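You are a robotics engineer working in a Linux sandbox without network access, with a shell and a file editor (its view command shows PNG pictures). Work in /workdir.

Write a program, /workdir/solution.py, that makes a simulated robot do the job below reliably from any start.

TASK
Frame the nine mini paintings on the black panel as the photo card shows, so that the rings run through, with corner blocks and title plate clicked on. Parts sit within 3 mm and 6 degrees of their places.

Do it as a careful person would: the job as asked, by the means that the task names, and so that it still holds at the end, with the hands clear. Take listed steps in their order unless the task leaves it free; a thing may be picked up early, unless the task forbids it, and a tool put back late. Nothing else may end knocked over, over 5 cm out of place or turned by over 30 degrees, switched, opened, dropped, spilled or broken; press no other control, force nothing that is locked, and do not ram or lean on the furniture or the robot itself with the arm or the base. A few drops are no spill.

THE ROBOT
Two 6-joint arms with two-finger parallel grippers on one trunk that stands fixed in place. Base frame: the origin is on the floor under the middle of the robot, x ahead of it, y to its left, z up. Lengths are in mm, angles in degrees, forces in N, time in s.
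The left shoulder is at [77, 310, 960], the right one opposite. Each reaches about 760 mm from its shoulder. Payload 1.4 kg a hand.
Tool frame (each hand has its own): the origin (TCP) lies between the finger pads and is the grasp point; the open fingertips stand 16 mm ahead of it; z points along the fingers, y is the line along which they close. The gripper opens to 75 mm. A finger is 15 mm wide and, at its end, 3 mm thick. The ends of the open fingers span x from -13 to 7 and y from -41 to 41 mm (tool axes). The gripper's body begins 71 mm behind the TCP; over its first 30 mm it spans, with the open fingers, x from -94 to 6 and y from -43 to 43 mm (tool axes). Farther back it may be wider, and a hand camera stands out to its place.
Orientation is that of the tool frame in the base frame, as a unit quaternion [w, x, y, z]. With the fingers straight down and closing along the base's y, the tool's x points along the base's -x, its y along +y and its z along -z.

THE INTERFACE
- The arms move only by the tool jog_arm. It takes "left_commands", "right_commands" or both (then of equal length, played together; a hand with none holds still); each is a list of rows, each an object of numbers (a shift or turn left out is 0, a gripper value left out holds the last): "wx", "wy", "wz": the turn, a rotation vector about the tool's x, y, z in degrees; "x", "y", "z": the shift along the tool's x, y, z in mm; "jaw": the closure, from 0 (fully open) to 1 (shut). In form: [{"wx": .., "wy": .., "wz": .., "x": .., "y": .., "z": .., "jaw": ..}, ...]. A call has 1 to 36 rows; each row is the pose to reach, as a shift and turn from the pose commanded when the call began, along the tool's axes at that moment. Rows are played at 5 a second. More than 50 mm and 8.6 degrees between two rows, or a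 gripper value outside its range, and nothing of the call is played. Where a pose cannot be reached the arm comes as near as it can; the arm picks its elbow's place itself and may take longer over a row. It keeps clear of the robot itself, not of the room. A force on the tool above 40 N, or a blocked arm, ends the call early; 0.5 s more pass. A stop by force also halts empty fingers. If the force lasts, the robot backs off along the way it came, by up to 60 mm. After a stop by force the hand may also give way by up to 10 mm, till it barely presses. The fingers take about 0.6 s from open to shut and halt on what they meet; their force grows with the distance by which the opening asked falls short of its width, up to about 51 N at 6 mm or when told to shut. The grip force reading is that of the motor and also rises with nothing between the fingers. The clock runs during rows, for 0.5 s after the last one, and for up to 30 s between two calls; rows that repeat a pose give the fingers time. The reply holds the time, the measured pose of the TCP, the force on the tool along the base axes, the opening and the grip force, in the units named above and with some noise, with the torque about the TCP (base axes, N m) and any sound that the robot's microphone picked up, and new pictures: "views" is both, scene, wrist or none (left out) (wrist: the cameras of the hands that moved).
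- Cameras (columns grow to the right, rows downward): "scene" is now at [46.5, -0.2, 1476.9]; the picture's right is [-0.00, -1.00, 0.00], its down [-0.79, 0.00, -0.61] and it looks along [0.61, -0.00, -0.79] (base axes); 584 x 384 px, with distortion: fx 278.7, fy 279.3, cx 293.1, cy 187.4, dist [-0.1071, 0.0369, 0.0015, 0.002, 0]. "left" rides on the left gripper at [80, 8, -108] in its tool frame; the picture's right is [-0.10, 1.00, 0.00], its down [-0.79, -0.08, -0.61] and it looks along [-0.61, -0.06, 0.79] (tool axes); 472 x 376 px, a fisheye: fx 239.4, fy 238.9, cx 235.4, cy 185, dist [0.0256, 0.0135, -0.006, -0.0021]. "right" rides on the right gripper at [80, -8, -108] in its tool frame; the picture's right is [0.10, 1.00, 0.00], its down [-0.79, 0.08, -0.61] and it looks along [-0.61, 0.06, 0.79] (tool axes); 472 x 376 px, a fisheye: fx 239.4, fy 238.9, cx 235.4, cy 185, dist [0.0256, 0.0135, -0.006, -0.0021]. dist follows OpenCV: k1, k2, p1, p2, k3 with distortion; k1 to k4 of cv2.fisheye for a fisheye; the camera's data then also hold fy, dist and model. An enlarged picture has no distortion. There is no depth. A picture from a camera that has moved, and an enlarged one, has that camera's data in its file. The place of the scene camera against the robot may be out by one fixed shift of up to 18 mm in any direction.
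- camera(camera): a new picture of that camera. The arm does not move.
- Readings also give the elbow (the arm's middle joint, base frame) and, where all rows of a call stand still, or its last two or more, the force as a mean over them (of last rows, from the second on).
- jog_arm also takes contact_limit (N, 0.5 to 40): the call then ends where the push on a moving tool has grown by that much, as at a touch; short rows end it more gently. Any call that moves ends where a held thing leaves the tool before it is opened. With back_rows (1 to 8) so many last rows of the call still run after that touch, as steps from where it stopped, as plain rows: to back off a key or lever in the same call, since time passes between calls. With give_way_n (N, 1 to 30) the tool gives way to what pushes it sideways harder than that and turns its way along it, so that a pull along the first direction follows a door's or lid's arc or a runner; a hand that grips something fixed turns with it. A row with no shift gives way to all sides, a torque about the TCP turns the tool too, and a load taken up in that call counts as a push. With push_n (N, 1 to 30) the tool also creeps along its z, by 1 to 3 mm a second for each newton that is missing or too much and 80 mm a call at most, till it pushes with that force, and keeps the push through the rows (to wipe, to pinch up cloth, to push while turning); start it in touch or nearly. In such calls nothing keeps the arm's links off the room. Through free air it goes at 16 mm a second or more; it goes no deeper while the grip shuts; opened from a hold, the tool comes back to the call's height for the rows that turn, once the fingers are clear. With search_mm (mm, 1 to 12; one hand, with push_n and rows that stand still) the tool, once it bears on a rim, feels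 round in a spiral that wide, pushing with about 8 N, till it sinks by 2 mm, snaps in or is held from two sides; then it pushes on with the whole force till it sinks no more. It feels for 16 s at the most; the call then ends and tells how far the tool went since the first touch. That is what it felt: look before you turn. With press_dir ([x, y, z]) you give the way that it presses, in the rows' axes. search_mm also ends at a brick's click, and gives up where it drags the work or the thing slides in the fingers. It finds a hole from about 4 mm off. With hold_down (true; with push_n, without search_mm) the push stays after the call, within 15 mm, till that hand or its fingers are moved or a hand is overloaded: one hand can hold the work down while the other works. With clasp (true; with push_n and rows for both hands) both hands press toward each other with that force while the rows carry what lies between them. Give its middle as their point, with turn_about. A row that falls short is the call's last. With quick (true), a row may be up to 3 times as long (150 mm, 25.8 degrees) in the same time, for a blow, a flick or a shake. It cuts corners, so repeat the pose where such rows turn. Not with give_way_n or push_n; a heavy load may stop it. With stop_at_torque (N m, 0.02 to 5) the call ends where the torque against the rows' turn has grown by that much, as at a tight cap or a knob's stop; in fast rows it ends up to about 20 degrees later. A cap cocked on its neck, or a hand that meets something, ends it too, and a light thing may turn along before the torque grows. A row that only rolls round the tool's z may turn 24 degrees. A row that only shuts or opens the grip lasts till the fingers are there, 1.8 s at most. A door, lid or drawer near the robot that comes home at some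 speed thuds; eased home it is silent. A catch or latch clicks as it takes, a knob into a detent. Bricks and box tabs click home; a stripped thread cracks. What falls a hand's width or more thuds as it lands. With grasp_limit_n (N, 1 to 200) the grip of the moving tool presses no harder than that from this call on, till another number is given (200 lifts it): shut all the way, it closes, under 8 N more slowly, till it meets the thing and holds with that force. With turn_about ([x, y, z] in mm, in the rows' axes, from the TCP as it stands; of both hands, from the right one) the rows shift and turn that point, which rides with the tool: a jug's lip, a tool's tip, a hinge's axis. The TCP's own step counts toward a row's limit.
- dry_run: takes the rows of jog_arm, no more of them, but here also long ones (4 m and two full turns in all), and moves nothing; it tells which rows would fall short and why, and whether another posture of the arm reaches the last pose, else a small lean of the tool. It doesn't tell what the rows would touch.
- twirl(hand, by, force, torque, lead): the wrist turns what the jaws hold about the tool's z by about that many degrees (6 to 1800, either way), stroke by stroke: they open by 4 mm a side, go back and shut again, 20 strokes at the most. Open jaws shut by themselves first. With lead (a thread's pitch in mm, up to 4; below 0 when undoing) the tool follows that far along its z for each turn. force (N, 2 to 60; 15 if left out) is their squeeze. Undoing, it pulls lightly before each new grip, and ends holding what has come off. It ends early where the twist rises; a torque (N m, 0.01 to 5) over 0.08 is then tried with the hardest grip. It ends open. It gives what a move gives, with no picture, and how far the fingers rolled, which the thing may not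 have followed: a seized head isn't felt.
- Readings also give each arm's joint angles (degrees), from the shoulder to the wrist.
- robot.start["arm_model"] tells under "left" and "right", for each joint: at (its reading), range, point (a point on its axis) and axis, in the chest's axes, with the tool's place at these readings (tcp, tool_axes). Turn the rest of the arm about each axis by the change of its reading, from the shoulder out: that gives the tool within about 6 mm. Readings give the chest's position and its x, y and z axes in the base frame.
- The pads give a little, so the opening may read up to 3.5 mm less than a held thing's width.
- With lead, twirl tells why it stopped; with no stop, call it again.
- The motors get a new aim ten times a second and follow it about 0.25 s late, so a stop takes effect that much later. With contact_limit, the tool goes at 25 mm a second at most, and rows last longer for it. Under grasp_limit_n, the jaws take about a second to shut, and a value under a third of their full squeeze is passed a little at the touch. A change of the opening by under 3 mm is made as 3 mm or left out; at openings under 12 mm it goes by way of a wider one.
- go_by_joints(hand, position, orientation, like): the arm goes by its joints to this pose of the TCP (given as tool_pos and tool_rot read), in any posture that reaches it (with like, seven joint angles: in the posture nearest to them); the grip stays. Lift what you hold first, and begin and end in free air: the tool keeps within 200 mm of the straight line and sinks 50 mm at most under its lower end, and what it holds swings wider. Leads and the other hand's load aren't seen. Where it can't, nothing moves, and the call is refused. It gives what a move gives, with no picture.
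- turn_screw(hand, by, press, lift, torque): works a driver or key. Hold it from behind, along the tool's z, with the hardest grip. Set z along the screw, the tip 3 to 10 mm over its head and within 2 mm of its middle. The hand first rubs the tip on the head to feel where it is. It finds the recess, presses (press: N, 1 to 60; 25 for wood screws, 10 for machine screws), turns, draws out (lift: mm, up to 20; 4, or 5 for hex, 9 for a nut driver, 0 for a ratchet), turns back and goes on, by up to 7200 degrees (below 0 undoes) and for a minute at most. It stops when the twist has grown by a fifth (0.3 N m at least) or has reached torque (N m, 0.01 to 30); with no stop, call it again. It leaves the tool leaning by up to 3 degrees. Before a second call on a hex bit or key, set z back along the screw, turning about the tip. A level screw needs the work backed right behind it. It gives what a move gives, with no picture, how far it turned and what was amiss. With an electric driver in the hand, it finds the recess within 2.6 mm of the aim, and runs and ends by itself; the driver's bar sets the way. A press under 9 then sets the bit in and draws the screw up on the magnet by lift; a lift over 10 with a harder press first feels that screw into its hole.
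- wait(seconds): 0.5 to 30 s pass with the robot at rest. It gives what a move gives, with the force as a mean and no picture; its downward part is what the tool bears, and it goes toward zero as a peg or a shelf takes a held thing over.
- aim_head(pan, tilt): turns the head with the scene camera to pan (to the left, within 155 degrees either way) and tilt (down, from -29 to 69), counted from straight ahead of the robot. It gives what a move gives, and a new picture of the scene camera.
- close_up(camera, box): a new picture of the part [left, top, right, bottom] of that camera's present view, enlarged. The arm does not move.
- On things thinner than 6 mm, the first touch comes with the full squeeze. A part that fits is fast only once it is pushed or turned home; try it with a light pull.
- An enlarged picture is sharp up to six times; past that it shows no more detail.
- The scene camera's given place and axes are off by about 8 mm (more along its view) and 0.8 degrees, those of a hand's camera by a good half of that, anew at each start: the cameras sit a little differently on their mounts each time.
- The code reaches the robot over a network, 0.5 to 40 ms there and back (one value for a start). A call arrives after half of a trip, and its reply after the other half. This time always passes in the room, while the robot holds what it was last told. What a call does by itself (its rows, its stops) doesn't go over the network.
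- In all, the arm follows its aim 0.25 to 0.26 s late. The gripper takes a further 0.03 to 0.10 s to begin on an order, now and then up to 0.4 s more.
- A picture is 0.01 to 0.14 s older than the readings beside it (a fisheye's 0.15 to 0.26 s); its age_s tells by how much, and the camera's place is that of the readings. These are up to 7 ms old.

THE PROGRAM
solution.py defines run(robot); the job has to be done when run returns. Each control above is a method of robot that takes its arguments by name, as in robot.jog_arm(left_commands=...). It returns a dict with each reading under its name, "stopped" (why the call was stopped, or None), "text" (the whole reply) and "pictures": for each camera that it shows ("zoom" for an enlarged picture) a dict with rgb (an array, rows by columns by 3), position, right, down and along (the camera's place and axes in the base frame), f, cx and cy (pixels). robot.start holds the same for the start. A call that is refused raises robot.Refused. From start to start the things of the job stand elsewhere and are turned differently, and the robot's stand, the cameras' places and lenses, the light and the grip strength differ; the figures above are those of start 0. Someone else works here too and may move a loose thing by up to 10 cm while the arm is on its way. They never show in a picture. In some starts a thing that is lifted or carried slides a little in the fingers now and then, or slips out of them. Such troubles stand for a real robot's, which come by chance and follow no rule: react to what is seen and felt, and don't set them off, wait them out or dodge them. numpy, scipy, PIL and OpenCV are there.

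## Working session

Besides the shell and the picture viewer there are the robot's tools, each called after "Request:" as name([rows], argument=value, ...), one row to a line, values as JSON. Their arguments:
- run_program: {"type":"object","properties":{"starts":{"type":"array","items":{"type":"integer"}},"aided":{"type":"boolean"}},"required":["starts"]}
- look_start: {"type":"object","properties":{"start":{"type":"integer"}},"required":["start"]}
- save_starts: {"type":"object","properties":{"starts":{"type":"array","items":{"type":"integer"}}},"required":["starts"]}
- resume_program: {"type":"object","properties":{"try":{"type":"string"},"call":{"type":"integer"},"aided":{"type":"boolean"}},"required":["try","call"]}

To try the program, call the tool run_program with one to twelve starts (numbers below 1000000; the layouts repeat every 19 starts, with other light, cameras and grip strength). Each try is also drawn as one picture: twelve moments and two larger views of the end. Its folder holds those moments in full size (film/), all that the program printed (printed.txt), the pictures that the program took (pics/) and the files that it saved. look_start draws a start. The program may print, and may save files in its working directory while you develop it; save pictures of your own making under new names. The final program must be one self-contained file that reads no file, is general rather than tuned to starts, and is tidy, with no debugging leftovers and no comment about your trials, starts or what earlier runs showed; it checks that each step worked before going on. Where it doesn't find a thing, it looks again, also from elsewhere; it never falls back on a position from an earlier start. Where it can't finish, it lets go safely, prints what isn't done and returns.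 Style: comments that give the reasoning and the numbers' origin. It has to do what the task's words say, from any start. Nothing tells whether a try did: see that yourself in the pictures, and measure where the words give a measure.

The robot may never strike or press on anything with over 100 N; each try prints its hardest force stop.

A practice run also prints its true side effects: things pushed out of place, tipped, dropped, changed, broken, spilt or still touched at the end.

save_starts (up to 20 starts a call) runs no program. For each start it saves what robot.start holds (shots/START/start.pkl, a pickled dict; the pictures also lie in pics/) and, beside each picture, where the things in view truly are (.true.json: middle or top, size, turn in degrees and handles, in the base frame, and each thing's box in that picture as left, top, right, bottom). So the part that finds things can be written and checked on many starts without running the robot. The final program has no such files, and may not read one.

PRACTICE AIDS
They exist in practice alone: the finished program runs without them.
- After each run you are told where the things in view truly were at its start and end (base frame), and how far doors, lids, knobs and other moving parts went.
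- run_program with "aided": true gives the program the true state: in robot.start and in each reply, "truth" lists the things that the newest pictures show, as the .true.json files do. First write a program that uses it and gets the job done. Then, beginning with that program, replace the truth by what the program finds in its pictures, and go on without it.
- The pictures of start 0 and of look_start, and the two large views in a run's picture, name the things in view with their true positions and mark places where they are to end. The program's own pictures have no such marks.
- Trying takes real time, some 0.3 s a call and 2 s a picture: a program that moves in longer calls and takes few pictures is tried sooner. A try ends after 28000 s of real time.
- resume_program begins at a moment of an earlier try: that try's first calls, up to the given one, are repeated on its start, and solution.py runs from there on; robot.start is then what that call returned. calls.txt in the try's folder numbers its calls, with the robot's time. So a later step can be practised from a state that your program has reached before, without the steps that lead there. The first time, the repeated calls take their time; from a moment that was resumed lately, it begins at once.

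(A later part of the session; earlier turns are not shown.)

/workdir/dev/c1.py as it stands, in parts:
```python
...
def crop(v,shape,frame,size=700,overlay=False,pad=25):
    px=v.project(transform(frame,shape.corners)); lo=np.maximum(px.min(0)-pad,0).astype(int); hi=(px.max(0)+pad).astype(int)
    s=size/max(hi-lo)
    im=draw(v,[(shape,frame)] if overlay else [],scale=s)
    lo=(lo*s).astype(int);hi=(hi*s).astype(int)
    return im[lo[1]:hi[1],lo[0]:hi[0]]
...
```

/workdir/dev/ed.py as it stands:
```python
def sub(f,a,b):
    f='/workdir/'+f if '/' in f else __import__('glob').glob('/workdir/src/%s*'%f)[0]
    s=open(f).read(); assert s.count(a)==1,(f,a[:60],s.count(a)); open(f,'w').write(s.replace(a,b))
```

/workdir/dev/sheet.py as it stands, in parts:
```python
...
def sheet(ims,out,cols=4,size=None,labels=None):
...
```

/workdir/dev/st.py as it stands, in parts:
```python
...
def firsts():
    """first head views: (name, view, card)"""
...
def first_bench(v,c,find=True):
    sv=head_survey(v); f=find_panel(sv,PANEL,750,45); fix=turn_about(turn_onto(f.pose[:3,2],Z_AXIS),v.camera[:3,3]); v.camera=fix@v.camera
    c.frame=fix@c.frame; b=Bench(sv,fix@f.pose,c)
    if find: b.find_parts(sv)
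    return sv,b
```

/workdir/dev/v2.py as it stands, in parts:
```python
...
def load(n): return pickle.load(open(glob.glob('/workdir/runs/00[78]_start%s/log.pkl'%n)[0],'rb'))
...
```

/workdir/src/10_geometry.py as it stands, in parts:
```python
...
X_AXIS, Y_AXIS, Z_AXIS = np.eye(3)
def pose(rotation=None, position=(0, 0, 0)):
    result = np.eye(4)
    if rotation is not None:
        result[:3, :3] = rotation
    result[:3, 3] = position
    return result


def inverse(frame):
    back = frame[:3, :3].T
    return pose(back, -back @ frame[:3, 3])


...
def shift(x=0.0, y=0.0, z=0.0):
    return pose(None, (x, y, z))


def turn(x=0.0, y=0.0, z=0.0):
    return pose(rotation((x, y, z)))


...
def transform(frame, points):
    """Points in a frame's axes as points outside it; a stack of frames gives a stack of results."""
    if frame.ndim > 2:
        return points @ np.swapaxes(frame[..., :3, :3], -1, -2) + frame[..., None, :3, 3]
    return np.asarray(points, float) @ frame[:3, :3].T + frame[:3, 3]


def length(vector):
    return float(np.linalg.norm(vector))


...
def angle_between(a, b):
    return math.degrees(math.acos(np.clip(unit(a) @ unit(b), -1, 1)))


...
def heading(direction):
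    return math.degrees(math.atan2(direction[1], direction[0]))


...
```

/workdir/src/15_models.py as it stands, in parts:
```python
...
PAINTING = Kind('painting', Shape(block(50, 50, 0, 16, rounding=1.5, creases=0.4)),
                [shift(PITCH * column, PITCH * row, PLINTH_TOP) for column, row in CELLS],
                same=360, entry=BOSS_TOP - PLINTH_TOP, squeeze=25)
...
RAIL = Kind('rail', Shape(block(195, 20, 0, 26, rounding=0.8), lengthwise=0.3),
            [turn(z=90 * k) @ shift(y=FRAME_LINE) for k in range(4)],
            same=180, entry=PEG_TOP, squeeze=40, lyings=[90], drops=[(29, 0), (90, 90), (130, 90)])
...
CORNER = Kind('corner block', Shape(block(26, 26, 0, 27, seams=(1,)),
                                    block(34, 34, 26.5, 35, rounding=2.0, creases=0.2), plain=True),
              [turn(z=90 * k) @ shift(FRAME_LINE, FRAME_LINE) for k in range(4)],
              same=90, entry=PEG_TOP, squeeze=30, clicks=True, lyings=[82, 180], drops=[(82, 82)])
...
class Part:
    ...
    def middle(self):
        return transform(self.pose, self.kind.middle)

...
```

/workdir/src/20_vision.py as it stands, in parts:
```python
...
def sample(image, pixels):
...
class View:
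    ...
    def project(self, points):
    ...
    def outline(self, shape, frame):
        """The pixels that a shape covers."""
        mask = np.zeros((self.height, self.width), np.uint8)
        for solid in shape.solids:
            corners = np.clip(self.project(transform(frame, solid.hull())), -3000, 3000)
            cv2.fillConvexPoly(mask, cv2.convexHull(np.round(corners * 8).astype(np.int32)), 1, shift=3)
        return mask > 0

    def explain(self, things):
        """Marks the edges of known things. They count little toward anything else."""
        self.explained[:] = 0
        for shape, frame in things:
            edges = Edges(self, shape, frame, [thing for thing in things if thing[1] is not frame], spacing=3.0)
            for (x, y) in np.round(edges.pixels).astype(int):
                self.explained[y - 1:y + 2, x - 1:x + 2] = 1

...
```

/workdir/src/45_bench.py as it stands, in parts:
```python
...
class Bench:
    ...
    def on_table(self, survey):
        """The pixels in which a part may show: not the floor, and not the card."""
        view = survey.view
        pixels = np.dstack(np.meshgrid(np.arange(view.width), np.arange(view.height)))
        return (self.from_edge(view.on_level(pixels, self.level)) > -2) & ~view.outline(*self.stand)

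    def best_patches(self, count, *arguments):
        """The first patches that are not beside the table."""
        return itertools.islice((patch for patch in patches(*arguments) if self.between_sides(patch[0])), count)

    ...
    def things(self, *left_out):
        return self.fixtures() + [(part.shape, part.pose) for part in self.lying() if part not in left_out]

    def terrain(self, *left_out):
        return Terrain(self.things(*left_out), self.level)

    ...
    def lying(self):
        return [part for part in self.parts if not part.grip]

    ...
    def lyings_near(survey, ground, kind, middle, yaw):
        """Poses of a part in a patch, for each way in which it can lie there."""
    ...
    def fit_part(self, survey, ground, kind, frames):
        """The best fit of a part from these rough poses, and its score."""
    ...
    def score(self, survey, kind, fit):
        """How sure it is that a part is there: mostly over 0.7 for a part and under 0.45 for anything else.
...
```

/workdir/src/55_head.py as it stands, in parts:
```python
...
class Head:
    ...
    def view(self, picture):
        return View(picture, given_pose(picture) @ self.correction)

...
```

```bash
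cd /workdir && cat dev/dbg.py dev/st.py dev/d3.py dev/d4.py dev/d5.py dev/d6.py dev/ed.py dev/replay.py dev/fin.py
```

```text
"""debug wrapper: traces and overlays; solution.py = exec of src + this"""
import os,traceback
np.set_printoptions(suppress=True,linewidth=250,precision=1)
_LOG=[]; _OUT=open('trace.txt','w'); _N=[0]; _T0=time.time()
STD=('clock','left_','right_','left j','right j','chest','head pan')
def _say(*a): print('%4d %5.0f'%(len(_LOG),_CLK[0]),*a,file=_OUT,flush=True)
_CLK=[0]
def _draw(view,items,others=()):
    im=np.ascontiguousarray(view.image[:,:,::-1].astype(np.uint8))
    for shape,frame in items:
        e=Edges(view,shape,frame,[o for o in others if o[1] is not frame],spacing=7)
        for p,r in zip(e.pixels,e.rim):
            cv2.circle(im,tuple(int(v) for v in np.round(p*16)),14,(0,255,0) if r else (255,0,255),-1,cv2.LINE_AA,4)
    return im
class Rec:
    def __init__(s,robot): s._r=robot; s.start=robot.start; s.Refused=robot.Refused
    def __getattr__(s,n):
        def f(**k):
            r=getattr(s._r,n)(**k); _CLK[0]=r.get('clock',_CLK[0])
            _LOG.append(dict(name=n,args=k,reply={a:b for a,b in r.items() if a!='pictures'}))
            for p in r.get('pictures',{}).values(): p['call']=len(_LOG)
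            if n in('jog_arm','wait'):
                ex=[l[:200] for l in r['text'].split('\n') if l and not l.startswith(STD)]
                if ex: _say('   !',ex)
            return r
        return f
_FITS=[]; _refine=refine
def refine(shape,frame,views,spread,others=(),*a,**k):
    f=_refine(shape,frame,views,spread,others,*a,**k); _FITS.append((f,shape,views[0],others)); return f
_vinit=View.__init__
def _vi(s,picture,*a,**k): _vinit(s,picture,*a,**k); s.picture=picture
View.__init__=_vi
_CASES=[]
def _wrap(cls,name,before=None,after=None):
    old=getattr(cls,name)
    def f(s,*a,**k):
        c=before(s,*a,**k) if before else None
        r=None
        try: r=old(s,*a,**k); return r
        finally:
            if after: after(s,c,r,*a,**k)
    setattr(cls,name,f)
def _best(tag,near=None):
    if not _FITS: return ''
    f,shape,view,others=max(_FITS,key=lambda x:x[0].support) if near is None else min(_FITS,key=lambda x:sum(apart(x[0].pose,near)))
    os.makedirs('ov',exist_ok=True)
    cv2.imwrite('ov/%04d_%s.jpg'%(view.picture.get('call',0),tag),_draw(view,[(shape,f.pose)],others))
    _CASES.append(dict(tag=tag,call=view.picture.get('call',0),pic={k:(cv2.imencode('.png',v)[1] if k=='rgb' else v) for k,v in view.picture.items()},camera=view.camera,pose=f.pose,support=f.support,screens=view.screens if False else None,opening=_LOG and {h:[e for e in _LOG if 'left_grip_width' in e['reply']][-1]['reply'][h+'_grip_width'] for h in('left','right')}))
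    return 's%.2f n%d/%d'%(f.support,f.count,len(_FITS))
def _clr(*a,**k): _FITS.clear()
def _tag(shape): return next((k.name[:4] for k in KINDS if k.shape is shape),'panel')
def _b_loc(s,view,shape,frames,*a): _FITS.clear(); return None,s.arm.tool(),frames[0][0]
_SEEN=[]
def _a_loc(s,c,r,view,shape,frames,*a):
    if r is not None: _SEEN.append(dict(call=len(_LOG),arm=s.arm.name,tag=_tag(shape),reading=s.arm.reading,tool=s.arm.tool(),before=c[1],thing=r,mount=s.arm.mount,load=bool(s.arm.load)))
    _say('  loc',_tag(shape),_best(_tag(shape)),'NONE' if r is None else 'arm %s thing %s'%(twist_between(c[1],s.arm.tool()),twist_between(c[2],r)))
_wrap(Hand,'locate',_b_loc,_a_loc)
def _b_ld(s,p,**k): _FITS.clear(); return s.arm.hold
_wrap(Hand,'find_load',_b_ld,lambda s,c,r,p,**k:_say('  load',_best('hold'+_tag(s.arm.load.shape),s.arm.hold),twist_between(c,s.arm.hold),'w',s.arm.opening))
_wrap(Hand,'look_at_seat',None,lambda s,c,r,g:r is not None and _say('   seat',twist_between(np.eye(4),inverse(s.bench.panel@g)@s.arm.tool()@s.arm.hold),'zmax %.1f'%r[:,2].max()))
def _a_sits(s,c,r,p):
    _FITS[:]=[f for f in _FITS if f[1] is p.shape]
    _say('  SITS',p,r,_best('insp'+_tag(p.shape)),*['%.2f%s'%(f[0].support,twist_between(p.pose,f[0].pose)) for f in _FITS[:3]])
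_wrap(Hand,'sits',None,_a_sits)
_wrap(Hand,'press',None,lambda s,c,r,p:_say('  PRESS',p,p.clicked))
_wrap(Hand,'slide_panel',lambda s,st,*a:_say('SLIDE',s.arm.name,s.bench.panel[:3,3],'to',st[:3,3]))
_wrap(Job,'revisit',lambda s,p:_say('REVISIT',p,p.seat))
_wrap(Bench,'identify',None,lambda s,c,r,v,p:r or _say('  identify changed',p))
_wrap(Bench,'holes_show',None,lambda s,c,r,v,p,f:r and r>-.25 and _say('  holes %.2f'%r))
_HOME=[]
def _a_home(s,c,r,sv,p,fit):
    _HOME.append('%s%d:%.2f/%.1f/%.1f%s'%(p.kind.name[:2],p.seat,s.score(sv,p.kind,fit),*apart(fit.pose,p.pose),'' if r else '!!'))
_wrap(Bench,'seems_home',None,_a_home)
_wrap(Bench,'review',None,lambda s,c,r,sv:(_HOME and _say('  home',*_HOME),_HOME.clear()))
_tinit=Trouble.__init__
def _ti(s,*a): _tinit(s,*a); _say('TROUBLE',*a)
Trouble.__init__=_ti
_wrap(Hand,'lower',None,lambda s,c,r,*a,**k:_say('  lower short',r if r is None else round(r,1),'F',s.arm.force))
_wrap(Hand,'shut',None,lambda s,c,r,w,q:_say('  shut',w,s.arm.opening))
_wrap(Arm,'find_fingers',_clr,lambda s,c,r:_say('mount',s.name,_best('mount'),twist_between(s.mount,inverse(r.pose)@s.mount)))
def _b_step(s,st): _say('STEP',st.part,st.part.pose[:3,3],st.arm.name,'cost %.1f lean %d seat'%(st.cost,st.grasp.lean),st.seat,st.push or st.goal[:3,3],'real %.0f'%(time.time()-_T0))
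_wrap(Job,'carry_out',_b_step)
def _a_sv(s,c,r,survey):
    os.makedirs('ov',exist_ok=True); th=s.things(); cv2.imwrite('ov/%04d_survey.jpg'%len(_LOG),_draw(survey.view,th,th)[0:600,60:1620])
    _say('survey',len(s.parts),'panel',s.panel[:3,3],round(heading(s.panel[:3,0]),1),'edge',s.edge[:3,3])
_wrap(Bench,'find_parts',None,_a_sv)
_run=run
def run(robot):
    try: _run(Rec(robot))
    except Exception: _say(traceback.format_exc()); raise
    finally:
        pickle.dump(dict(log=_LOG,cases=_CASES,seen=_SEEN),open('log.pkl','wb')); _say('END real %.0f'%(time.time()-_T0))
from fin import *
KN={k.name:k for k in KINDS}
_cards={}
def card_of(run):
    if run not in _cards:
        N=names(run)
        for i,n in enumerate(N[:40]):
            if 'zoom' in n and i and 'scene' in N[i-1] and pic(run,n)['f']>900:
                q=pic(run,n); _cards[run]=Card.find(View(q,given_pose(q)))
                if _cards[run]: break
    return _cards.get(run)
def states(run): return pickle.load(open('states/%s.pkl'%run,'rb'))
def view_at(e): return View(dict(rgb=cv2.imdecode(e['image'],1),f=e['f'],cx=e['centre'][0],cy=e['centre'][1]),e['camera'])
def bench_at(run,s,sv=None):
    b=Bench.__new__(Bench); b.card=card_of(run)
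    for k in('panel','edge','boards','level','span'): setattr(b,k,s[k])
    b.span=list(b.span); b.stand=(Shape(Solid(s['stand'][0])),s['stand'][1]); b.misses=[(KN[k],p) for k,p in s['misses']]; b.parts=[]
    for d in s['parts']:
        p=Part(KN[d['kind']],d['pose'],d['cell']); p.seat,p.home,p.clicked,p.looks=d['seat'],d['home'],d['clicked'],d['looks']; b.parts.append(p)
    if sv is not None and 'find_sides' in globals(): b.sides=find_sides(sv,b.edge)
    return b
RUNS=sorted(os.path.basename(f)[:-4] for f in glob.glob('states/*.pkl'))
def head_survey(v,level=750): return Survey(v,table_grid(level,8)[25:85,45:170])
def firsts():
    """first head views: (name, view, card)"""
    import sv as _s
    from v2 import load
    for n in range(19,38):
        v=_s.scene(n); L=load(n); p=[e['reply']['pictures']['zoom'] for e in L['log'] if e['tag']=='card'][0]; c=Card.find(View(p,given_pose(p)))
        if c is None:
            p=[e['reply']['pictures']['scene'] for e in L['log'] if e['tag']=='head'][0]
            p=dict(p,rgb=cv2.undistort(p['rgb'],np.array([[p['f'],0,p['cx']],[0,p['f'],p['cy']],[0,0,1]]),np.array(p['dist'])),model=None); c=Card.find(View(p,given_pose(p)))
        yield n,v,c
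    for d in sorted(glob.glob('../runs/01[3678]*')):
        run=os.path.basename(d); p=stitched([pic(run,n) for n in surveys(run)[0]]); yield int(run.split('start')[1]),View(p,given_pose(p)),card_of(run)
def first_bench(v,c,find=True):
    sv=head_survey(v); f=find_panel(sv,PANEL,750,45); fix=turn_about(turn_onto(f.pose[:3,2],Z_AXIS),v.camera[:3,3]); v.camera=fix@v.camera
    c.frame=fix@c.frame; b=Bench(sv,fix@f.pose,c)
    if find: b.find_parts(sv)
    return sv,b
"""real vs junk scores"""
from st import *
def junk(b,sv,tag):
    out=[]; free=b.on_table(sv)
    for part in b.lying(): free&=~sv.view.outline(part.shape,part.pose)
    g=b.terrain(); sv.view.explain(b.things())
    for kind in KINDS:
        size, margin = {RAIL: ((195, 24), 6), CORNER: ((38, 38), 8), PLATE: ((80, 22), 2)}.get(kind, ((54, 54), 2))
        for m,yaw in b.best_patches(7,sv.view,sv.evidence[kind]*free,b.level+5+kind.middle[2],size,margin):
            s,f=b.fit_part(sv,g,kind,b.lyings_near(sv,g,kind,m,yaw))
            if f is not None and b.is_vacant(transform(f,kind.middle)): out.append((tag,kind.name,0,s,transform(f,kind.middle)))
    return out
def real(b,sv,tag):
    return [(tag,p.kind.name,1 if p.seat is None else 2,b.score(sv,p.kind,refine(p.shape,p.pose,[sv.view],[4,4,.5,.5,.5,5],b.things(p),(5,3,3))),p.middle()) for p in b.parts]
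def vs_truth(b,n):
    T=json.load(open('/workdir/shots/%d/pics/000_scene.true.json'%(n%19)))['things']
    W=shift(*T[0]['centre'][:2],751.6)@turn(z=T[0]['yaw'])@shift(0,16,0)@inverse(b.panel); worst=[]
    for t in T[1:]:
        k={'mini painting':PAINTING,'frame rail':RAIL,'corner block':CORNER}[t['name']]
        p=min((p for p in b.parts if p.kind is k),key=lambda p:length(transform(W,p.middle())-t['centre']))
        dy=abs((heading((W@p.pose)[:3,0])-t['yaw']+180)%360-180) if k is PAINTING else 0
        worst.append((length(transform(W,p.middle())-t['centre']),abs(angle_between(p.pose[:3,2],Z_AXIS)-t['tilt']),dy))
    return 'd%.0f t%.0f y%.0f'%tuple(np.max(worst,axis=0))
if __name__=='__main__':
  O=[]
  if sys.argv[1]=='a':
    for n,v,c in firsts():
        if c is None: continue
        t0=time.time(); sv,b=first_bench(v,c); print(n,len(b.boards),len(b.parts),vs_truth(b,n),'%.0fs'%(time.time()-t0),end='; ',flush=True)
        O+=real(b,sv,n)+junk(b,sv,n)
  else:
    for run in RUNS:
        S=states(run); last=-99
        for e in S:
            if e['call']-last<30 or (run[-2:]=='42' and e['call']>400) or len(e['after']['parts'])<18: continue
            last=e['call']; v=view_at(e); sv=head_survey(v,e['after']['level']); b=bench_at(run,e['after'],sv); tag='%s:%d'%(run[-2:],e['call']); b.misses=[]
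            if run[-2:]=='42': b.parts=[p for p in b.parts if p.seat is not None]; b.find_parts(sv)
            O+=real(b,sv,tag)+junk(b,sv,tag)
  pickle.dump(O,open('junk_%s.pkl'%sys.argv[1],'wb'))
from lib import *
O=pickle.load(open('junk_a.pkl','rb'))+pickle.load(open('junk_b.pkl','rb'))
for k in KINDS:
    print(k.name)
    for lab,sg in((1,1),(2,1),(0,-1)):
        print('  ',lab,*['%s %.2f%s;'%(o[0],o[3],o[4].round() if lab!=2 else '') for o in sorted([o for o in O if o[1]==k.name and o[2]==lab],key=lambda o:sg*o[3])[:6]])
from st import *
ims=[];lab=[]
for n,v,c in firsts():
    if str(n) not in sys.argv[1:]: continue
    sv,b=first_bench(v,c); th=b.things(); im=draw(v,th,th); m=b.on_table(sv); im[~m]//=2; ims.append(np.ascontiguousarray(im[130:560,100:1540])); lab.append('%d: %d'%(n,len(b.parts)))
sheet(ims,'../view/a.jpg',1,None,lab)
from st import *
from c1 import crop
def cands(b,sv,kind,near):
    free=b.on_table(sv)
    for part in b.lying(): free&=~sv.view.outline(part.shape,part.pose)
    g=b.terrain(); size, margin = {RAIL: ((195, 24), 6), CORNER: ((38, 38), 8), PLATE: ((80, 22), 2)}.get(kind, ((54, 54), 2)); o=[]
    for m,yaw in b.best_patches(7,sv.view,sv.evidence[kind]*free,b.level+5+kind.middle[2],size,margin):
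        s,f=b.fit_part(sv,g,kind,b.lyings_near(sv,g,kind,m,yaw))
        if f is not None: o.append((length(transform(f,kind.middle)-near),s,f))
    return min(o,key=lambda x:x[0])[1:]
ims=[];lab=[]
def show(v,kind,f,l):
    ims.extend([crop(v,kind.shape,f,300,o,30) for o in(False,True)]); lab.extend([l,''])
want={23:[(PAINTING,(521,96,766),1),(CORNER,(345,-495,771),1)],35:[(PAINTING,(612,477,780),1)],33:[(CORNER,(579,-75,800),0)],34:[(RAIL,(483,-133,764),0)],37:[(RAIL,(429,-349,803),0)]}
for n,v,c in firsts():
    if n not in want: continue
    sv,b=first_bench(v,c)
    for kind,near,re in want[n]:
        if re: p=min((p for p in b.parts if p.kind is kind),key=lambda p:length(p.middle()-near)); f=p.pose
        else: s,f=cands(b,sv,kind,near)
        show(v,kind,f,str(n))
for run,call,kind,near,re in(('017_start46',326,PAINTING,(435,472,774),1),('017_start44',738,PAINTING,(469,-173,788),0),('017_start48',255,CORNER,(339,-176,798),0),('017_start46',326,CORNER,(336,69,801),0)):
    e=[e for e in states(run) if e['call']==call][0]; v=view_at(e); sv=head_survey(v,e['after']['level']); b=bench_at(run,e['after'],sv)
    if re: f=min((p for p in b.parts if p.kind is kind),key=lambda p:length(p.middle()-near)).pose
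    else: s,f=cands(b,sv,kind,near)
    show(v,kind,f,run[-2:])
sheet(ims,'../view/a.jpg',6,None,lab)
def sub(f,a,b):
    f='/workdir/'+f if '/' in f else __import__('glob').glob('/workdir/src/%s*'%f)[0]
    s=open(f).read(); assert s.count(a)==1,(f,a[:60],s.count(a)); open(f,'w').write(s.replace(a,b))
"""replay.py RUN: replays a run with its own solution.py; dumps bench state before each review to states/RUN.pkl"""
import sys,os,pickle,json,glob,cv2,numpy as np,tempfile
cv2.setNumThreads(1)
run=sys.argv[1]; D='/workdir/runs/'+run
L=pickle.load(open(D+'/log.pkl','rb'))['log']
N=sorted((os.path.basename(f)[:-5] for f in glob.glob(D+'/pics/*.json') if 'true' not in f),key=lambda s:int(s.split('_')[0]))
def pic(n):
    p=json.load(open(D+'/pics/%s.json'%n)); p['rgb']=np.ascontiguousarray(cv2.imread(D+'/pics/%s.png'%n)[:,:,::-1]); return p
n=int(run.split('start')[1])
class Stop(BaseException): pass
class Fake:
    class Refused(Exception): pass
    def __init__(s):
        s.start=pickle.load(open('/workdir/shots/%d/start.pkl'%n,'rb')); s.i=0; s.p=3
    def __getattr__(s,name):
        def f(**k):
            if s.i>=len(L) or L[s.i]['name']!=name: print(run,'diverged',s.i,len(L)); raise Stop
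            r=dict(L[s.i]['reply']); s.i+=1
            if name in('aim_head','camera','close_up'):
                r['pictures']={'zoom' if name=='close_up' else 'scene':pic(N[s.p])}; s.p+=1
            return r
        return f
os.chdir(tempfile.mkdtemp())
src=open(D+'/solution.py').read().split('import time,pickle')[0]
G={}; exec(src,G); R=Fake(); OUT=[]
def state(b): return dict(panel=b.panel,edge=b.edge,boards=b.boards,level=b.level,span=list(b.span),stand=(b.stand[0].solids[0].rings,b.stand[1]),
    misses=[(k.name,p) for k,p in b.misses],parts=[dict(kind=p.kind.name,pose=p.pose,cell=p.cell,seat=p.seat,home=p.home,clicked=p.clicked,looks=p.looks) for p in b.parts])
old=G['Bench'].review
def review(b,sv):
    v=sv.view; e=dict(call=R.i,before=state(b),image=cv2.imencode('.png',v.image.astype(np.uint8))[1],f=v.f,centre=v.centre,camera=v.camera)
    old(b,sv); e['after']=state(b); OUT.append(e)
G['Bench'].review=review
try: G['run'](R)
except Stop: pass
os.makedirs('/workdir/dev/states',exist_ok=True); pickle.dump(OUT,open('/workdir/dev/states/%s.pkl'%run,'wb')); print(run,R.i,len(L),len(OUT))
"""fin.py RUNPREFIX: last head survey of each run, cropped to card + panel"""
from lib import *
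import os
def pic(run,name):
    p=json.load(open('../runs/%s/pics/%s.json'%(run,name))); p['rgb']=cv2.imread('../runs/%s/pics/%s.png'%(run,name))[:,:,::-1]; return p
def names(run): return sorted((os.path.basename(f)[:-5] for f in glob.glob('../runs/%s/pics/*.json'%run) if 'true' not in f),key=lambda s:int(s.split('_')[0]))
def surveys(run):
    N=names(run); out=[]; cur=[]
    for n in N:
        p=json.load(open('../runs/%s/pics/%s.json'%(run,n)))
        if 'zoom' in n and p['position'][2]>1400 and 700<p['f']<900:
            cur.append(n)
            if len(cur)==6: out.append(cur); cur=[]
        else: cur=[]
    return out
if __name__=='__main__':
    ims=[];lab=[]
    for d in sorted(sum([glob.glob('../runs/%s*'%a) for a in sys.argv[1:]],[])):
        run=os.path.basename(d); S=surveys(run)
        if not S: continue
        S=[s for s in S if abs(pic(run,s[0])['along'][1])<0.1]
        p=stitched([pic(run,n) for n in S[-1]]); v=View(p,given_pose(p))
        sv=Survey(v,table_grid(750,8)[25:85,45:170]); g=cv2.blur(np.float32(sv.evidence[PAINTING]),(150,120)); g[:int(g.shape[0]*.45)]=0; g[:,:450]=0; g[:,1200:]=0
        y,x=np.unravel_index(g.argmax(),g.shape); x=int(np.clip(x,200,g.shape[1]-200))
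        im=p['rgb'][:,:,::-1]; ims.append(np.ascontiguousarray(im[0:min(im.shape[0],600),x-190:x+190])); lab.append(run[4:]+' '+open(d+'/printed.txt').read().strip().split('\n')[-1][:14])
    sheet(ims,'../view/fin.jpg',4,None,lab)
```

```bash
cd /workdir/dev && cat lib.py c1.py sheet.py && cat > d7.py <<'E'
from st import *
from c1 import crop
ims=[];lab=[]
def show(v,kind,f,l):
    ims.extend([crop(v,kind.shape,f,400,o,30) for o in(False,True)]); lab.extend([l,''])
for n,v,c in firsts():
    if str(n) not in sys.argv[1:]: continue
    sv,b=first_bench(v,c)
    T=json.load(open('/workdir/shots/%d/pics/000_scene.true.json'%(n%19)))['things']
    W=shift(*T[0]['centre'][:2],751.6)@turn(z=T[0]['yaw'])@shift(0,16,0)@inverse(b.panel)
    for t in T[1:]:
        k={'mini painting':PAINTING,'frame rail':RAIL,'corner block':CORNER}[t['name']]
        p=min((p for p in b.parts if p.kind is k),key=lambda p:length(transform(W,p.middle())-t['centre']))
        d=length(transform(W,p.middle())-t['centre']); a=abs(angle_between(p.pose[:3,2],Z_AXIS)-t['tilt'])
        if d>8 or a>6:
            print(n,k.name,p.middle(),transform(inverse(W),np.array(t['centre'])),'tilt',t['tilt'],angle_between(p.pose[:3,2],Z_AXIS))
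            show(v,k,p.pose,str(n))
sheet(ims,'../view/a.jpg',4,None,lab)
E
python3 d7.py 23 28 47
```

```text
import glob,pickle,json,sys,time
for _f in sorted(glob.glob('/workdir/src/*.py')):
    exec(compile(open(_f).read(),_f,'exec'))
from sheet import sheet
np.set_printoptions(suppress=True,linewidth=170,precision=2)
def draw(view,items,others=(),scale=1.0):
    im=cv2.resize(view.image[:,:,::-1].astype(np.uint8),None,fx=scale,fy=scale,interpolation=cv2.INTER_CUBIC)
    for shape,frame in items:
        e=Edges(view,shape,frame,[o for o in others if o[1] is not frame],spacing=5)
        for p,r in zip(e.pixels,e.rim):
            cv2.circle(im,tuple(int(v) for v in np.round(((p+0.5)*scale-0.5)*16)),14,(0,255,0) if r else (255,0,255),-1,cv2.LINE_AA,4)
    return im
def tool_of(r,h):
    q=r[h+'_tool_rot']
    return pose(Rotation.from_quat([q[1],q[2],q[3],q[0]]).as_matrix(),r[h+'_tool_pos'])
from lib import *
def cases(run): return pickle.load(open('../runs/%s/log.pkl'%run,'rb'))['cases']
def view_of(c):
    p=dict(c['pic']); p['rgb']=cv2.imdecode(p['rgb'],1); return View(p,c['camera'])
def crop(v,shape,frame,size=700,overlay=False,pad=25):
    px=v.project(transform(frame,shape.corners)); lo=np.maximum(px.min(0)-pad,0).astype(int); hi=(px.max(0)+pad).astype(int)
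    s=size/max(hi-lo)
    im=draw(v,[(shape,frame)] if overlay else [],scale=s)
    lo=(lo*s).astype(int);hi=(hi*s).astype(int)
    return im[lo[1]:hi[1],lo[0]:hi[0]]
def row(ims):
    h=max(i.shape[0] for i in ims); return np.hstack([np.pad(i,((0,h-i.shape[0]),(0,4),(0,0))) for i in ims])
if __name__=='__main__':
    C=[c for c in cases(sys.argv[1]) if 'titl' in c['tag'] and c['call'] in map(int,sys.argv[2:])]
    a=row([crop(view_of(c),PLATE.shape,c['pose']) for c in C]); b=row([crop(view_of(c),PLATE.shape,c['pose'],overlay=True) for c in C])
    cv2.imwrite('../view/a.jpg',np.vstack([a,b]))
    for c in C: print(c['call'],c['tag'],c['support'],(inverse(c['pose'])@c['camera'])[:3,3],c['pic']['f'])
import cv2,numpy as np,sys
def sheet(ims,out,cols=4,size=None,labels=None):
    ims=[cv2.imread(i) if isinstance(i,str) else i for i in ims]
    if size: ims=[cv2.resize(i,None,fx=size/max(i.shape[:2]),fy=size/max(i.shape[:2]),interpolation=cv2.INTER_AREA if size<max(i.shape[:2]) else cv2.INTER_CUBIC) for i in ims]
    H=max(i.shape[0] for i in ims); W=max(i.shape[1] for i in ims)
    cols=min(cols,len(ims)); rows=-(-len(ims)//cols)
    o=np.zeros((rows*H,cols*W,3),np.uint8)
    for k,i in enumerate(ims):
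        y,x=k//cols*H,k%cols*W
        o[y:y+i.shape[0],x:x+i.shape[1]]=i
        cv2.putText(o,str(labels[k] if labels else k),(x+3,y+16),0,0.55,(0,0,255),2)
    cv2.imwrite(out,o)
if __name__=='__main__':
    sheet(sys.argv[4:],sys.argv[1],int(sys.argv[2]),int(sys.argv[3]) or None,[f.split('/')[-1][:-4] for f in sys.argv[4:]])
23 painting [519.82  94.37 766.86] [521.9  114.36 763.12] tilt 14 2.7459470517321765
28 rail [ 342.73 -512.9   766.64] [ 343.1  -512.83  766.37] tilt 0 10.274708092455917
47 rail [ 335.3  -528.11  751.63] [ 334.37 -521.53  758.26] tilt 0 71.88207900276007
```

View /workdir/view/a.jpg

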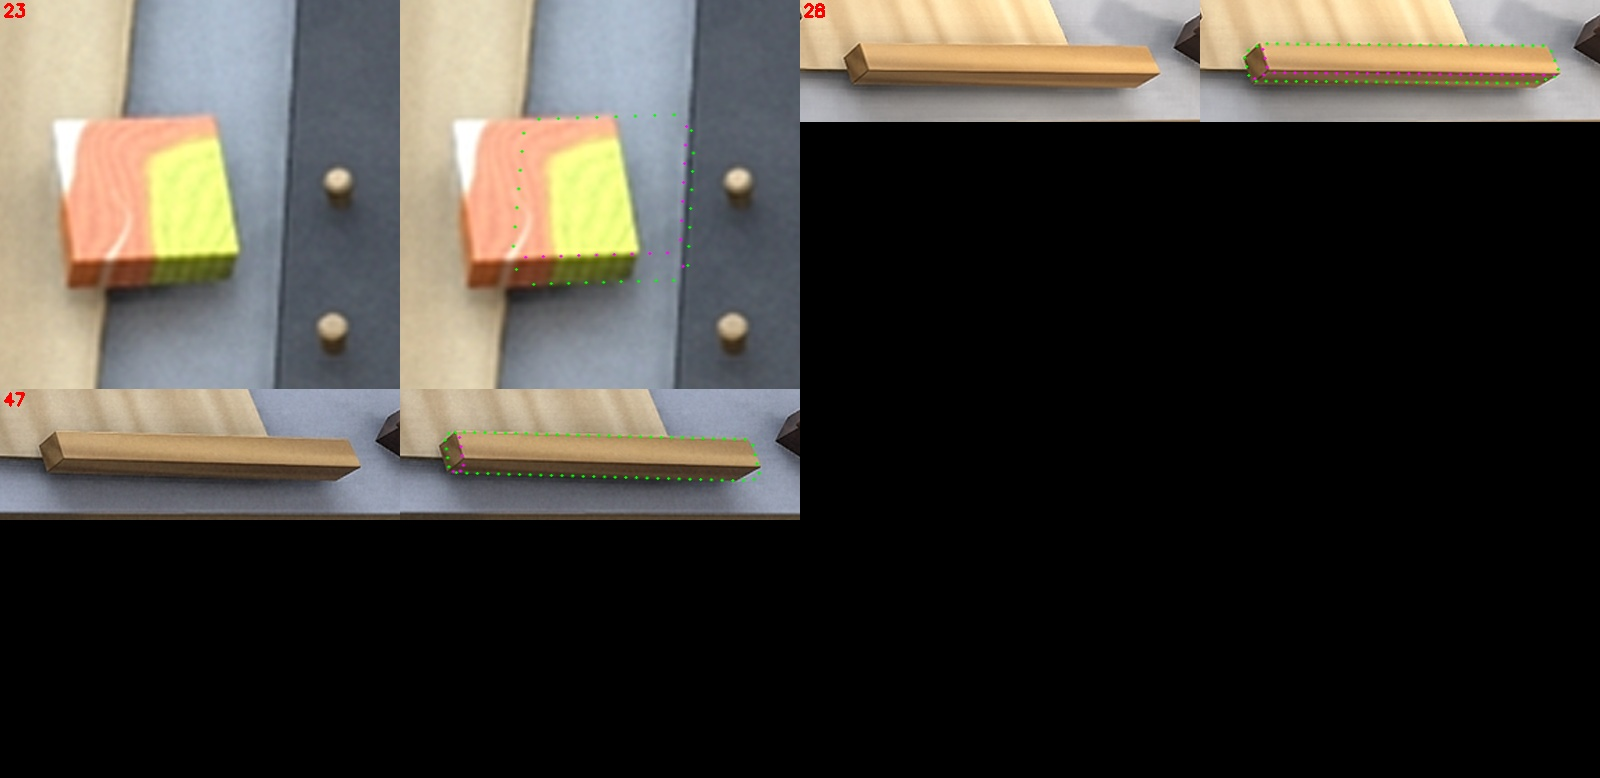

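```bash
cd /workdir/dev && cat > d8.py <<'E'
from st import *
want={23:(PAINTING,(521.9,114.4,763)),28:(RAIL,(343,-513,766)),47:(RAIL,(334,-521,758))}
for n,v,c in firsts():
    if n not in want: continue
    sv,b=first_bench(v,c); kind,near=want[n]
    p=min((p for p in b.parts if p.kind is kind),key=lambda p:length(p.middle()-near)); b.parts.remove(p)
    free=b.on_table(sv)
    for part in b.lying(): free&=~sv.view.outline(part.shape,part.pose)
    g=b.terrain(); sv.view.explain(b.things()); size, margin = {RAIL: ((195, 24), 6)}.get(kind, ((54, 54), 2))
    m,yaw=min(b.best_patches(7,sv.view,sv.evidence[kind]*free,b.level+5+kind.middle[2],size,margin),key=lambda q:length(q[0]-near))
    print(n,'level',b.level,'patch',m,yaw,'truth',near)
    old=refine
    def refine(shape,frame,*a,**k):
        f=old(shape,frame,*a,**k); print('   ',transform(frame,kind.middle),'tilt %.0f'%angle_between(frame[:3,2],Z_AXIS),'->',transform(f.pose,kind.middle),'tilt %.0f yaw %.0f s %.2f score %.2f'%(angle_between(f.pose[:3,2],Z_AXIS),heading(f.pose[:3,0]),f.support,b.score(sv,kind,f))); return f
    import lib; lib.refine=refine
    b.fit_part(sv,g,kind,b.lyings_near(sv,g,kind,m,yaw)); lib.refine=old; refine=old
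E
python3 d8.py
```

```text
23 level 748.1171118481266 patch [520.    85.   761.12] 0.0 truth (521.9, 114.4, 763)
    [525.34  97.6  756.12] tilt 0 -> [526.7   96.97 756.13] tilt 0 yaw 1 s 0.61 score 0.50
    [518.44  96.2  766.41] tilt 3 -> [519.82  94.37 766.86] tilt 3 yaw -0 s 0.68 score 0.57
    [515.34  97.6  756.12] tilt 0 -> [516.19  98.21 756.12] tilt 0 yaw 3 s 0.44 score 0.33
    [508.51  96.18 766.51] tilt 3 -> [509.71  94.6  766.88] tilt 3 yaw 2 s 0.49 score 0.37
    [529.14  98.8  756.12] tilt 0 -> [527.48  95.56 756.11] tilt 0 yaw 5 s 0.57 score 0.50
    [522.11  97.37 766.5 ] tilt 3 -> [520.44  96.53 766.19] tilt 3 yaw 1 s 0.69 score 0.52
    [535.34  97.6  756.12] tilt 0 -> [535.99  97.16 756.12] tilt 0 yaw 1 s 0.45 score 0.32
    [528.29  96.2  766.41] tilt 3 -> [529.19  94.37 766.56] tilt 2 yaw -0 s 0.49 score 0.33
    [524.34 105.93 761.17] tilt 10 -> [523.38 105.76 761.12] tilt 11 yaw 11 s 0.53 score 0.40
    [523.73 105.8  762.07] tilt 12 -> [522.81 105.39 761.98] tilt 13 yaw 12 s 0.55 score 0.42
    [519.73 105.29 760.83] tilt 10 -> [519.93 107.07 760.87] tilt 11 yaw 79 s 0.37 score 0.28
28 level 744.3652859611601 patch [ 345.   -515.    762.37] 87.0 truth (343, -513, 766)
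    [ 342.17 -515.64  764.18] tilt 34 -> [ 344.67 -513.97  764.39] tilt 34 yaw 89 s 0.57 score 0.57
    [ 341.18 -513.92  766.54] tilt 11 -> [ 342.73 -512.9   766.64] tilt 10 yaw 89 s 0.71 score 0.71
    [ 342.13 -518.96  759.53] tilt 71 -> [ 344.25 -519.43  760.13] tilt 72 yaw 89 s 0.68 score 0.68
    [ 341.65 -518.12  760.68] tilt 72 -> [ 343.86 -517.45  761.08] tilt 72 yaw 89 s 0.65 score 0.65
    [ 341.8  -529.67  764.19] tilt 34 -> [ 342.19 -528.16  764.15] tilt 35 yaw 87 s 0.43 score 0.43
    [ 340.81 -527.91  766.55] tilt 11 -> [ 341.96 -527.5   766.77] tilt 9 yaw 88 s 0.53 score 0.53
    [ 342.33 -509.62  764.18] tilt 34 -> [ 344.13 -513.18  765.45] tilt 34 yaw 89 s 0.56 score 0.56
    [ 341.33 -507.92  766.55] tilt 11 -> [ 342.24 -511.93  767.77] tilt 10 yaw 89 s 0.68 score 0.68
    [ 339.16 -515.    761.93] tilt 34 -> [ 338.05 -514.42  761.44] tilt 35 yaw 87 s 0.34 score 0.34
    [ 338.31 -513.53  763.96] tilt 24 -> [ 340.65 -513.59  764.8 ] tilt 22 yaw 87 s 0.45 score 0.45
    [ 347.63 -520.32  760.64] tilt 72 -> [ 344.44 -517.96  759.85] tilt 72 yaw 89 s 0.67 score 0.67
    [ 346.07 -517.64  764.3 ] tilt 84 -> [ 347.54 -516.9   764.34] tilt 85 yaw 89 s 0.51 score 0.51
47 level 736.2646385810268 patch [ 335.   -525.    754.26] 87.0 truth (334, -521, 758)
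    [ 334.71 -524.48  754.98] tilt 34 -> [ 336.29 -523.56  755.17] tilt 33 yaw 88 s 0.56 score 0.56
    [ 332.77 -520.98  759.77] tilt 12 -> [ 332.82 -520.59  759.67] tilt 8 yaw 88 s 0.67 score 0.67
    [ 334.04 -528.97  751.43] tilt 71 -> [ 335.3  -528.11  751.63] tilt 72 yaw 88 s 0.71 score 0.71
    [ 333.57 -528.13  752.58] tilt 72 -> [ 334.84 -526.97  752.77] tilt 72 yaw 88 s 0.70 score 0.70
    [ 334.34 -538.53  754.99] tilt 34 -> [ 335.39 -539.28  755.57] tilt 34 yaw 88 s 0.48 score 0.48
    [ 332.35 -534.85  759.91] tilt 11 -> [ 333.15 -535.79  760.41] tilt 11 yaw 87 s 0.51 score 0.51
    [ 334.33 -521.05  751.34] tilt 61 -> [ 335.82 -522.25  751.9 ] tilt 61 yaw 88 s 0.60 score 0.60
    [ 333.82 -520.13  752.61] tilt 71 -> [ 334.72 -522.93  753.53] tilt 72 yaw 89 s 0.61 score 0.61
    [ 335.02 -531.35  753.83] tilt 34 -> [ 336.55 -529.01  753.52] tilt 35 yaw 88 s 0.54 score 0.54
    [ 332.86 -527.42  759.16] tilt 11 -> [ 334.08 -524.89  758.78] tilt 12 yaw 87 s 0.56 score 0.56
    [ 334.49 -515.02  751.34] tilt 61 -> [ 335.42 -517.91  752.64] tilt 61 yaw 87 s 0.62 score 0.62
    [ 333.97 -514.1   752.63] tilt 71 -> [ 335.28 -512.97  752.75] tilt 72 yaw 88 s 0.54 score 0.54
```

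```bash
cd /workdir/dev && python3 - <<'E'
from ed import sub
sub('45',"PAINTING: (20, 20)}","PAINTING: (30, 30)}")
sub('45',"            for margin in (-4, 4):\n","            for margin in (-4, 3, 10):  # on a board's edge, a few mm decide whether it tilts\n")
E
(python3 d3.py a > /tmp/a.txt 2>&1 &  python3 d3.py b > /tmp/b.txt 2>&1; wait); cat /tmp/a.txt /tmp/b.txt; python3 d4.py
```

```text
19 2 18 d3 t1 y1 9s; 20 2 18 d4 t1 y1 10s; 21 2 18 d2 t0 y2 10s; 22 2 18 d3 t1 y0 11s; 23 2 18 d2 t2 y2 10s; 24 2 18 d2 t2 y1 9s; 25 2 18 d1 t1 y1 9s; 26 2 18 d4 t1 y1 7s; 27 2 18 d6 t1 y2 9s; 28 2 18 d2 t4 y1 9s; 29 2 18 d1 t1 y2 10s; 30 2 18 d1 t1 y1 9s; 31 2 18 d5 t1 y1 10s; 32 2 18 d2 t8 y2 12s; 33 2 18 d1 t2 y1 11s; 34 2 18 d1 t0 y1 9s; 35 2 18 d5 t2 y2 10s; 36 2 18 d2 t1 y1 13s; 37 2 18 d1 t1 y1 10s; 38 2 18 d3 t1 y1 11s; 40 2 18 d2 t1 y1 11s; 39 2 18 d5 t1 y1 10s; 47 2 18 d2 t4 y1 9s; 50 2 18 d4 t0 y1 12s; 52 2 18 d1 t1 y1 9s; 42 2 18 d3 t2 y1 11s; 44 2 18 d1 t1 y2 10s; 46 2 18 d6 t1 y2 10s; 48 2 18 d1 t0 y1 10s; 49 2 18 d2 t1 y1 8s; painting
   1 46:326 0.47[435. 472. 774.]; 42 0.59[513. 108. 771.]; 42:303 0.60[513. 109. 771.]; 22 0.70[292. -67. 764.]; 23 0.74[356. 121. 762.]; 25 0.75[316.  -5. 745.];
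   2 39:626 0.59; 46:913 0.63; 39:758 0.64; 44:738 0.70; 44:885 0.71; 44:495 0.72;
   0 52:733 0.83[471. -74. 783.]; 44:738 0.80[ 468. -173.  788.]; 49:831 0.80[429. -76. 791.]; 49:734 0.80[429. -76. 791.]; 52:669 0.76[468. -74. 787.]; 44 0.57[265. 357. 783.];
title plate
   1 25 0.64[ 389. -610.  743.]; 52 0.65[ 644. -478.  745.]; 49:691 0.72[ 704. -387.  754.]; 36 0.73[ 330. -199.  770.]; 30 0.75[ 695. -387.  751.]; 38 0.75[ 361. -250.  777.];
   2 50:465 0.70; 52:276 0.71; 52:669 0.71; 44:495 0.71; 44:738 0.71; 44:885 0.72;
   0
corner block
   1 25 0.85[ 334. -441.  764.]; 21 0.85[ 740. -335.  772.]; 35 0.86[ 329. -355.  776.]; 22 0.87[ 314. -547.  773.]; 26 0.88[ 346. -342.  786.]; 50 0.88[ 330. -361.  759.];
   2 46:326 0.66; 46:913 0.72; 42:303 0.72; 46:326 0.75; 42:303 0.76; 46:913 0.76;
   0 48:255 0.68[ 340. -111.  802.]; 46:326 0.65[333.  70. 803.]; 46 0.60[615.   6. 792.]; 46 0.56[ 525. -278.  810.]; 27 0.55[559. 471. 794.]; 48:563 0.55[ 420. -144.  811.];
rail
   1 48:563 0.66[ 687. -398.  773.]; 36 0.76[417. -27. 777.]; 37 0.78[ 299. -236.  779.]; 42:303 0.79[ 419. -208.  764.]; 25 0.81[ 296. -191.  755.]; 22 0.82[ 461. -259.  778.];
   2 49:691 0.55; 49:767 0.56; 49:734 0.56; 46:913 0.56; 49:831 0.57; 50:813 0.57;
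   0 29 0.58[ 479. -386.  783.]; 34 0.58[ 483. -133.  764.]; 44 0.56[ 462. -402.  795.]; 21 0.56[ 474. -234.  776.]; 27 0.56[ 521. -229.  771.]; 36 0.55[ 504. -160.  800.];
```

```bash
cd /workdir/dev && python3 - <<'E'
from ed import sub
sub('20',"        self.explained = np.zeros((self.height, self.width), np.float32)\n","        self.heed = np.ones((self.height, self.width), np.float32)\n")
sub('20',"        self.explained[:] = 0\n","        self.heed[:] = 1\n")
sub('20',"self.explained[y - 1:y + 2, x - 1:x + 2] = 1","self.heed[y - 1:y + 2, x - 1:x + 2] = 0.15")
sub('20',"""        self.view, self.points, self.rim = view, world[keep], rim[keep]
        self.yellow, self.pixels = shape.yellow, view.project(self.points)
        self.weights = weights[keep] * (1 - 0.85 * view.explained[tuple(np.round(self.pixels).astype(int).T[::-1])])
""","""        self.view, self.points, self.rim, self.weights = view, world[keep], rim[keep], weights[keep]
        self.yellow, self.pixels = shape.yellow, view.project(self.points)
""")
sub('20',"""        weights = np.concatenate([e.weights for e in seen])
""","""        weights = np.concatenate([e.weights * sample(e.view.heed, e.pixels)[:, 0] for e in seen])
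        # Up to a third of a thing's edges may fall on those of known things by chance.
        whole = max(weights.sum(), 0.7 * sum(e.weights.sum() for e in seen))
""")
sub('20',"float(weights @ found / weights.sum())","float(weights @ found / whole)")
sub('20',"""    return clear @ weights / weights.sum()
""","""    return (clear * sample(view.heed, pixels)[..., 0]) @ weights / weights.sum()
""")
E
grep -n "views" ../src/*.py | head; grep -n "refine(" ../src/*.py | wc -l
(python3 d3.py a > /tmp/a.txt 2>&1 &  python3 d3.py b > /tmp/b.txt 2>&1; wait); cat /tmp/a.txt /tmp/b.txt; python3 d4.py
```

```text
../src/20_vision.py:163:def refine(shape, frame, views, spread, others=(), reaches=(10, 5, 3, 3), pivot=None, prior=None):
../src/20_vision.py:174:        seen = [e for e in (Edges(v, shape, frame, others) for v in views) if len(e.points)]
../src/60_hands.py:183:        """Finds the camera's place on the hand, and the arm's errors from two views of the panel."""
13
19 2 18 d3 t1 y1 10s; 20 2 18 d4 t1 y1 11s; 21 2 18 d2 t0 y2 12s; 22 2 18 d2 t1 y0 11s; 23 2 18 d2 t3 y2 10s; 24 2 18 d2 t2 y1 11s; 25 2 18 d1 t2 y2 10s; 26 2 18 d2 t1 y1 9s; 27 2 18 d6 t1 y2 11s; 28 2 18 d2 t4 y1 10s; 29 2 18 d1 t1 y2 10s; 30 2 18 d3 t1 y1 9s; 31 2 18 d5 t1 y1 10s; 32 2 18 d2 t8 y2 11s; 33 2 18 d1 t2 y1 10s; 34 2 18 d1 t0 y1 8s; 35 2 18 d5 t2 y2 9s; 36 2 18 d2 t1 y1 11s; 37 2 18 d1 t1 y1 10s; 38 2 18 d3 t1 y1 11s; 40 2 18 d2 t1 y1 10s; 39 2 18 d5 t1 y1 11s; 47 2 18 d2 t4 y1 10s; 50 2 18 d4 t1 y1 12s; 52 2 18 d2 t2 y1 10s; 42 2 18 d2 t2 y1 11s; 44 2 18 d2 t1 y2 10s; 46 2 18 d6 t1 y2 11s; 48 2 18 d1 t0 y1 11s; 49 2 18 d2 t1 y1 9s; painting
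   1 46:326 0.47[435. 472. 774.]; 42 0.59[513. 108. 771.]; 42:303 0.60[513. 109. 771.]; 22 0.70[292. -67. 764.]; 23 0.72[356. 121. 762.]; 25 0.75[316.  -5. 745.];
   2 39:626 0.59; 46:913 0.63; 39:758 0.64; 44:738 0.70; 44:885 0.71; 44:495 0.72;
   0 25 0.55[271. 361. 775.]; 44 0.52[265. 358. 783.]; 49:831 0.51[436. -75. 791.]; 49:734 0.50[491. -77. 796.]; 44:424 0.49[267. 358. 778.]; 44:495 0.47[264. 359. 778.];
title plate
   1 25 0.64[ 389. -610.  743.]; 52 0.65[ 644. -478.  745.]; 36 0.71[ 330. -199.  770.]; 49:691 0.72[ 704. -387.  754.]; 30 0.75[ 695. -387.  751.]; 20 0.75[350. -79. 749.];
   2 50:465 0.70; 52:276 0.71; 52:669 0.71; 44:495 0.71; 44:738 0.71; 44:885 0.72;
   0
corner block
   1 25 0.85[ 334. -441.  764.]; 21 0.85[ 740. -335.  772.]; 35 0.86[ 329. -355.  776.]; 22 0.87[ 314. -547.  773.]; 26 0.88[ 346. -342.  786.]; 50 0.88[ 330. -361.  759.];
   2 46:326 0.66; 46:913 0.72; 42:303 0.72; 46:326 0.75; 42:303 0.76; 46:913 0.76;
   0 27 0.57[560. 469. 789.]; 46:326 0.55[458. 332. 796.]; 48:681 0.52[ 420. -144.  811.]; 48:563 0.51[ 420. -144.  809.]; 46 0.51[ 515. -272.  820.]; 50:752 0.50[479.  11. 792.];
rail
   1 48:563 0.66[ 687. -398.  773.]; 36 0.76[417. -27. 777.]; 37 0.77[ 299. -236.  779.]; 42:303 0.79[ 419. -208.  764.]; 25 0.81[ 296. -191.  755.]; 22 0.82[ 461. -259.  778.];
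   2 49:691 0.55; 49:767 0.56; 49:734 0.56; 46:913 0.56; 49:831 0.57; 50:813 0.57;
   0 46 0.60[ 513. -225.  779.]; 36 0.56[ 495. -109.  800.]; 31 0.54[ 500. -223.  790.]; 50 0.54[ 534. -232.  764.]; 32 0.54[ 517. -226.  784.]; 24 0.54[ 465. -245.  796.];
```

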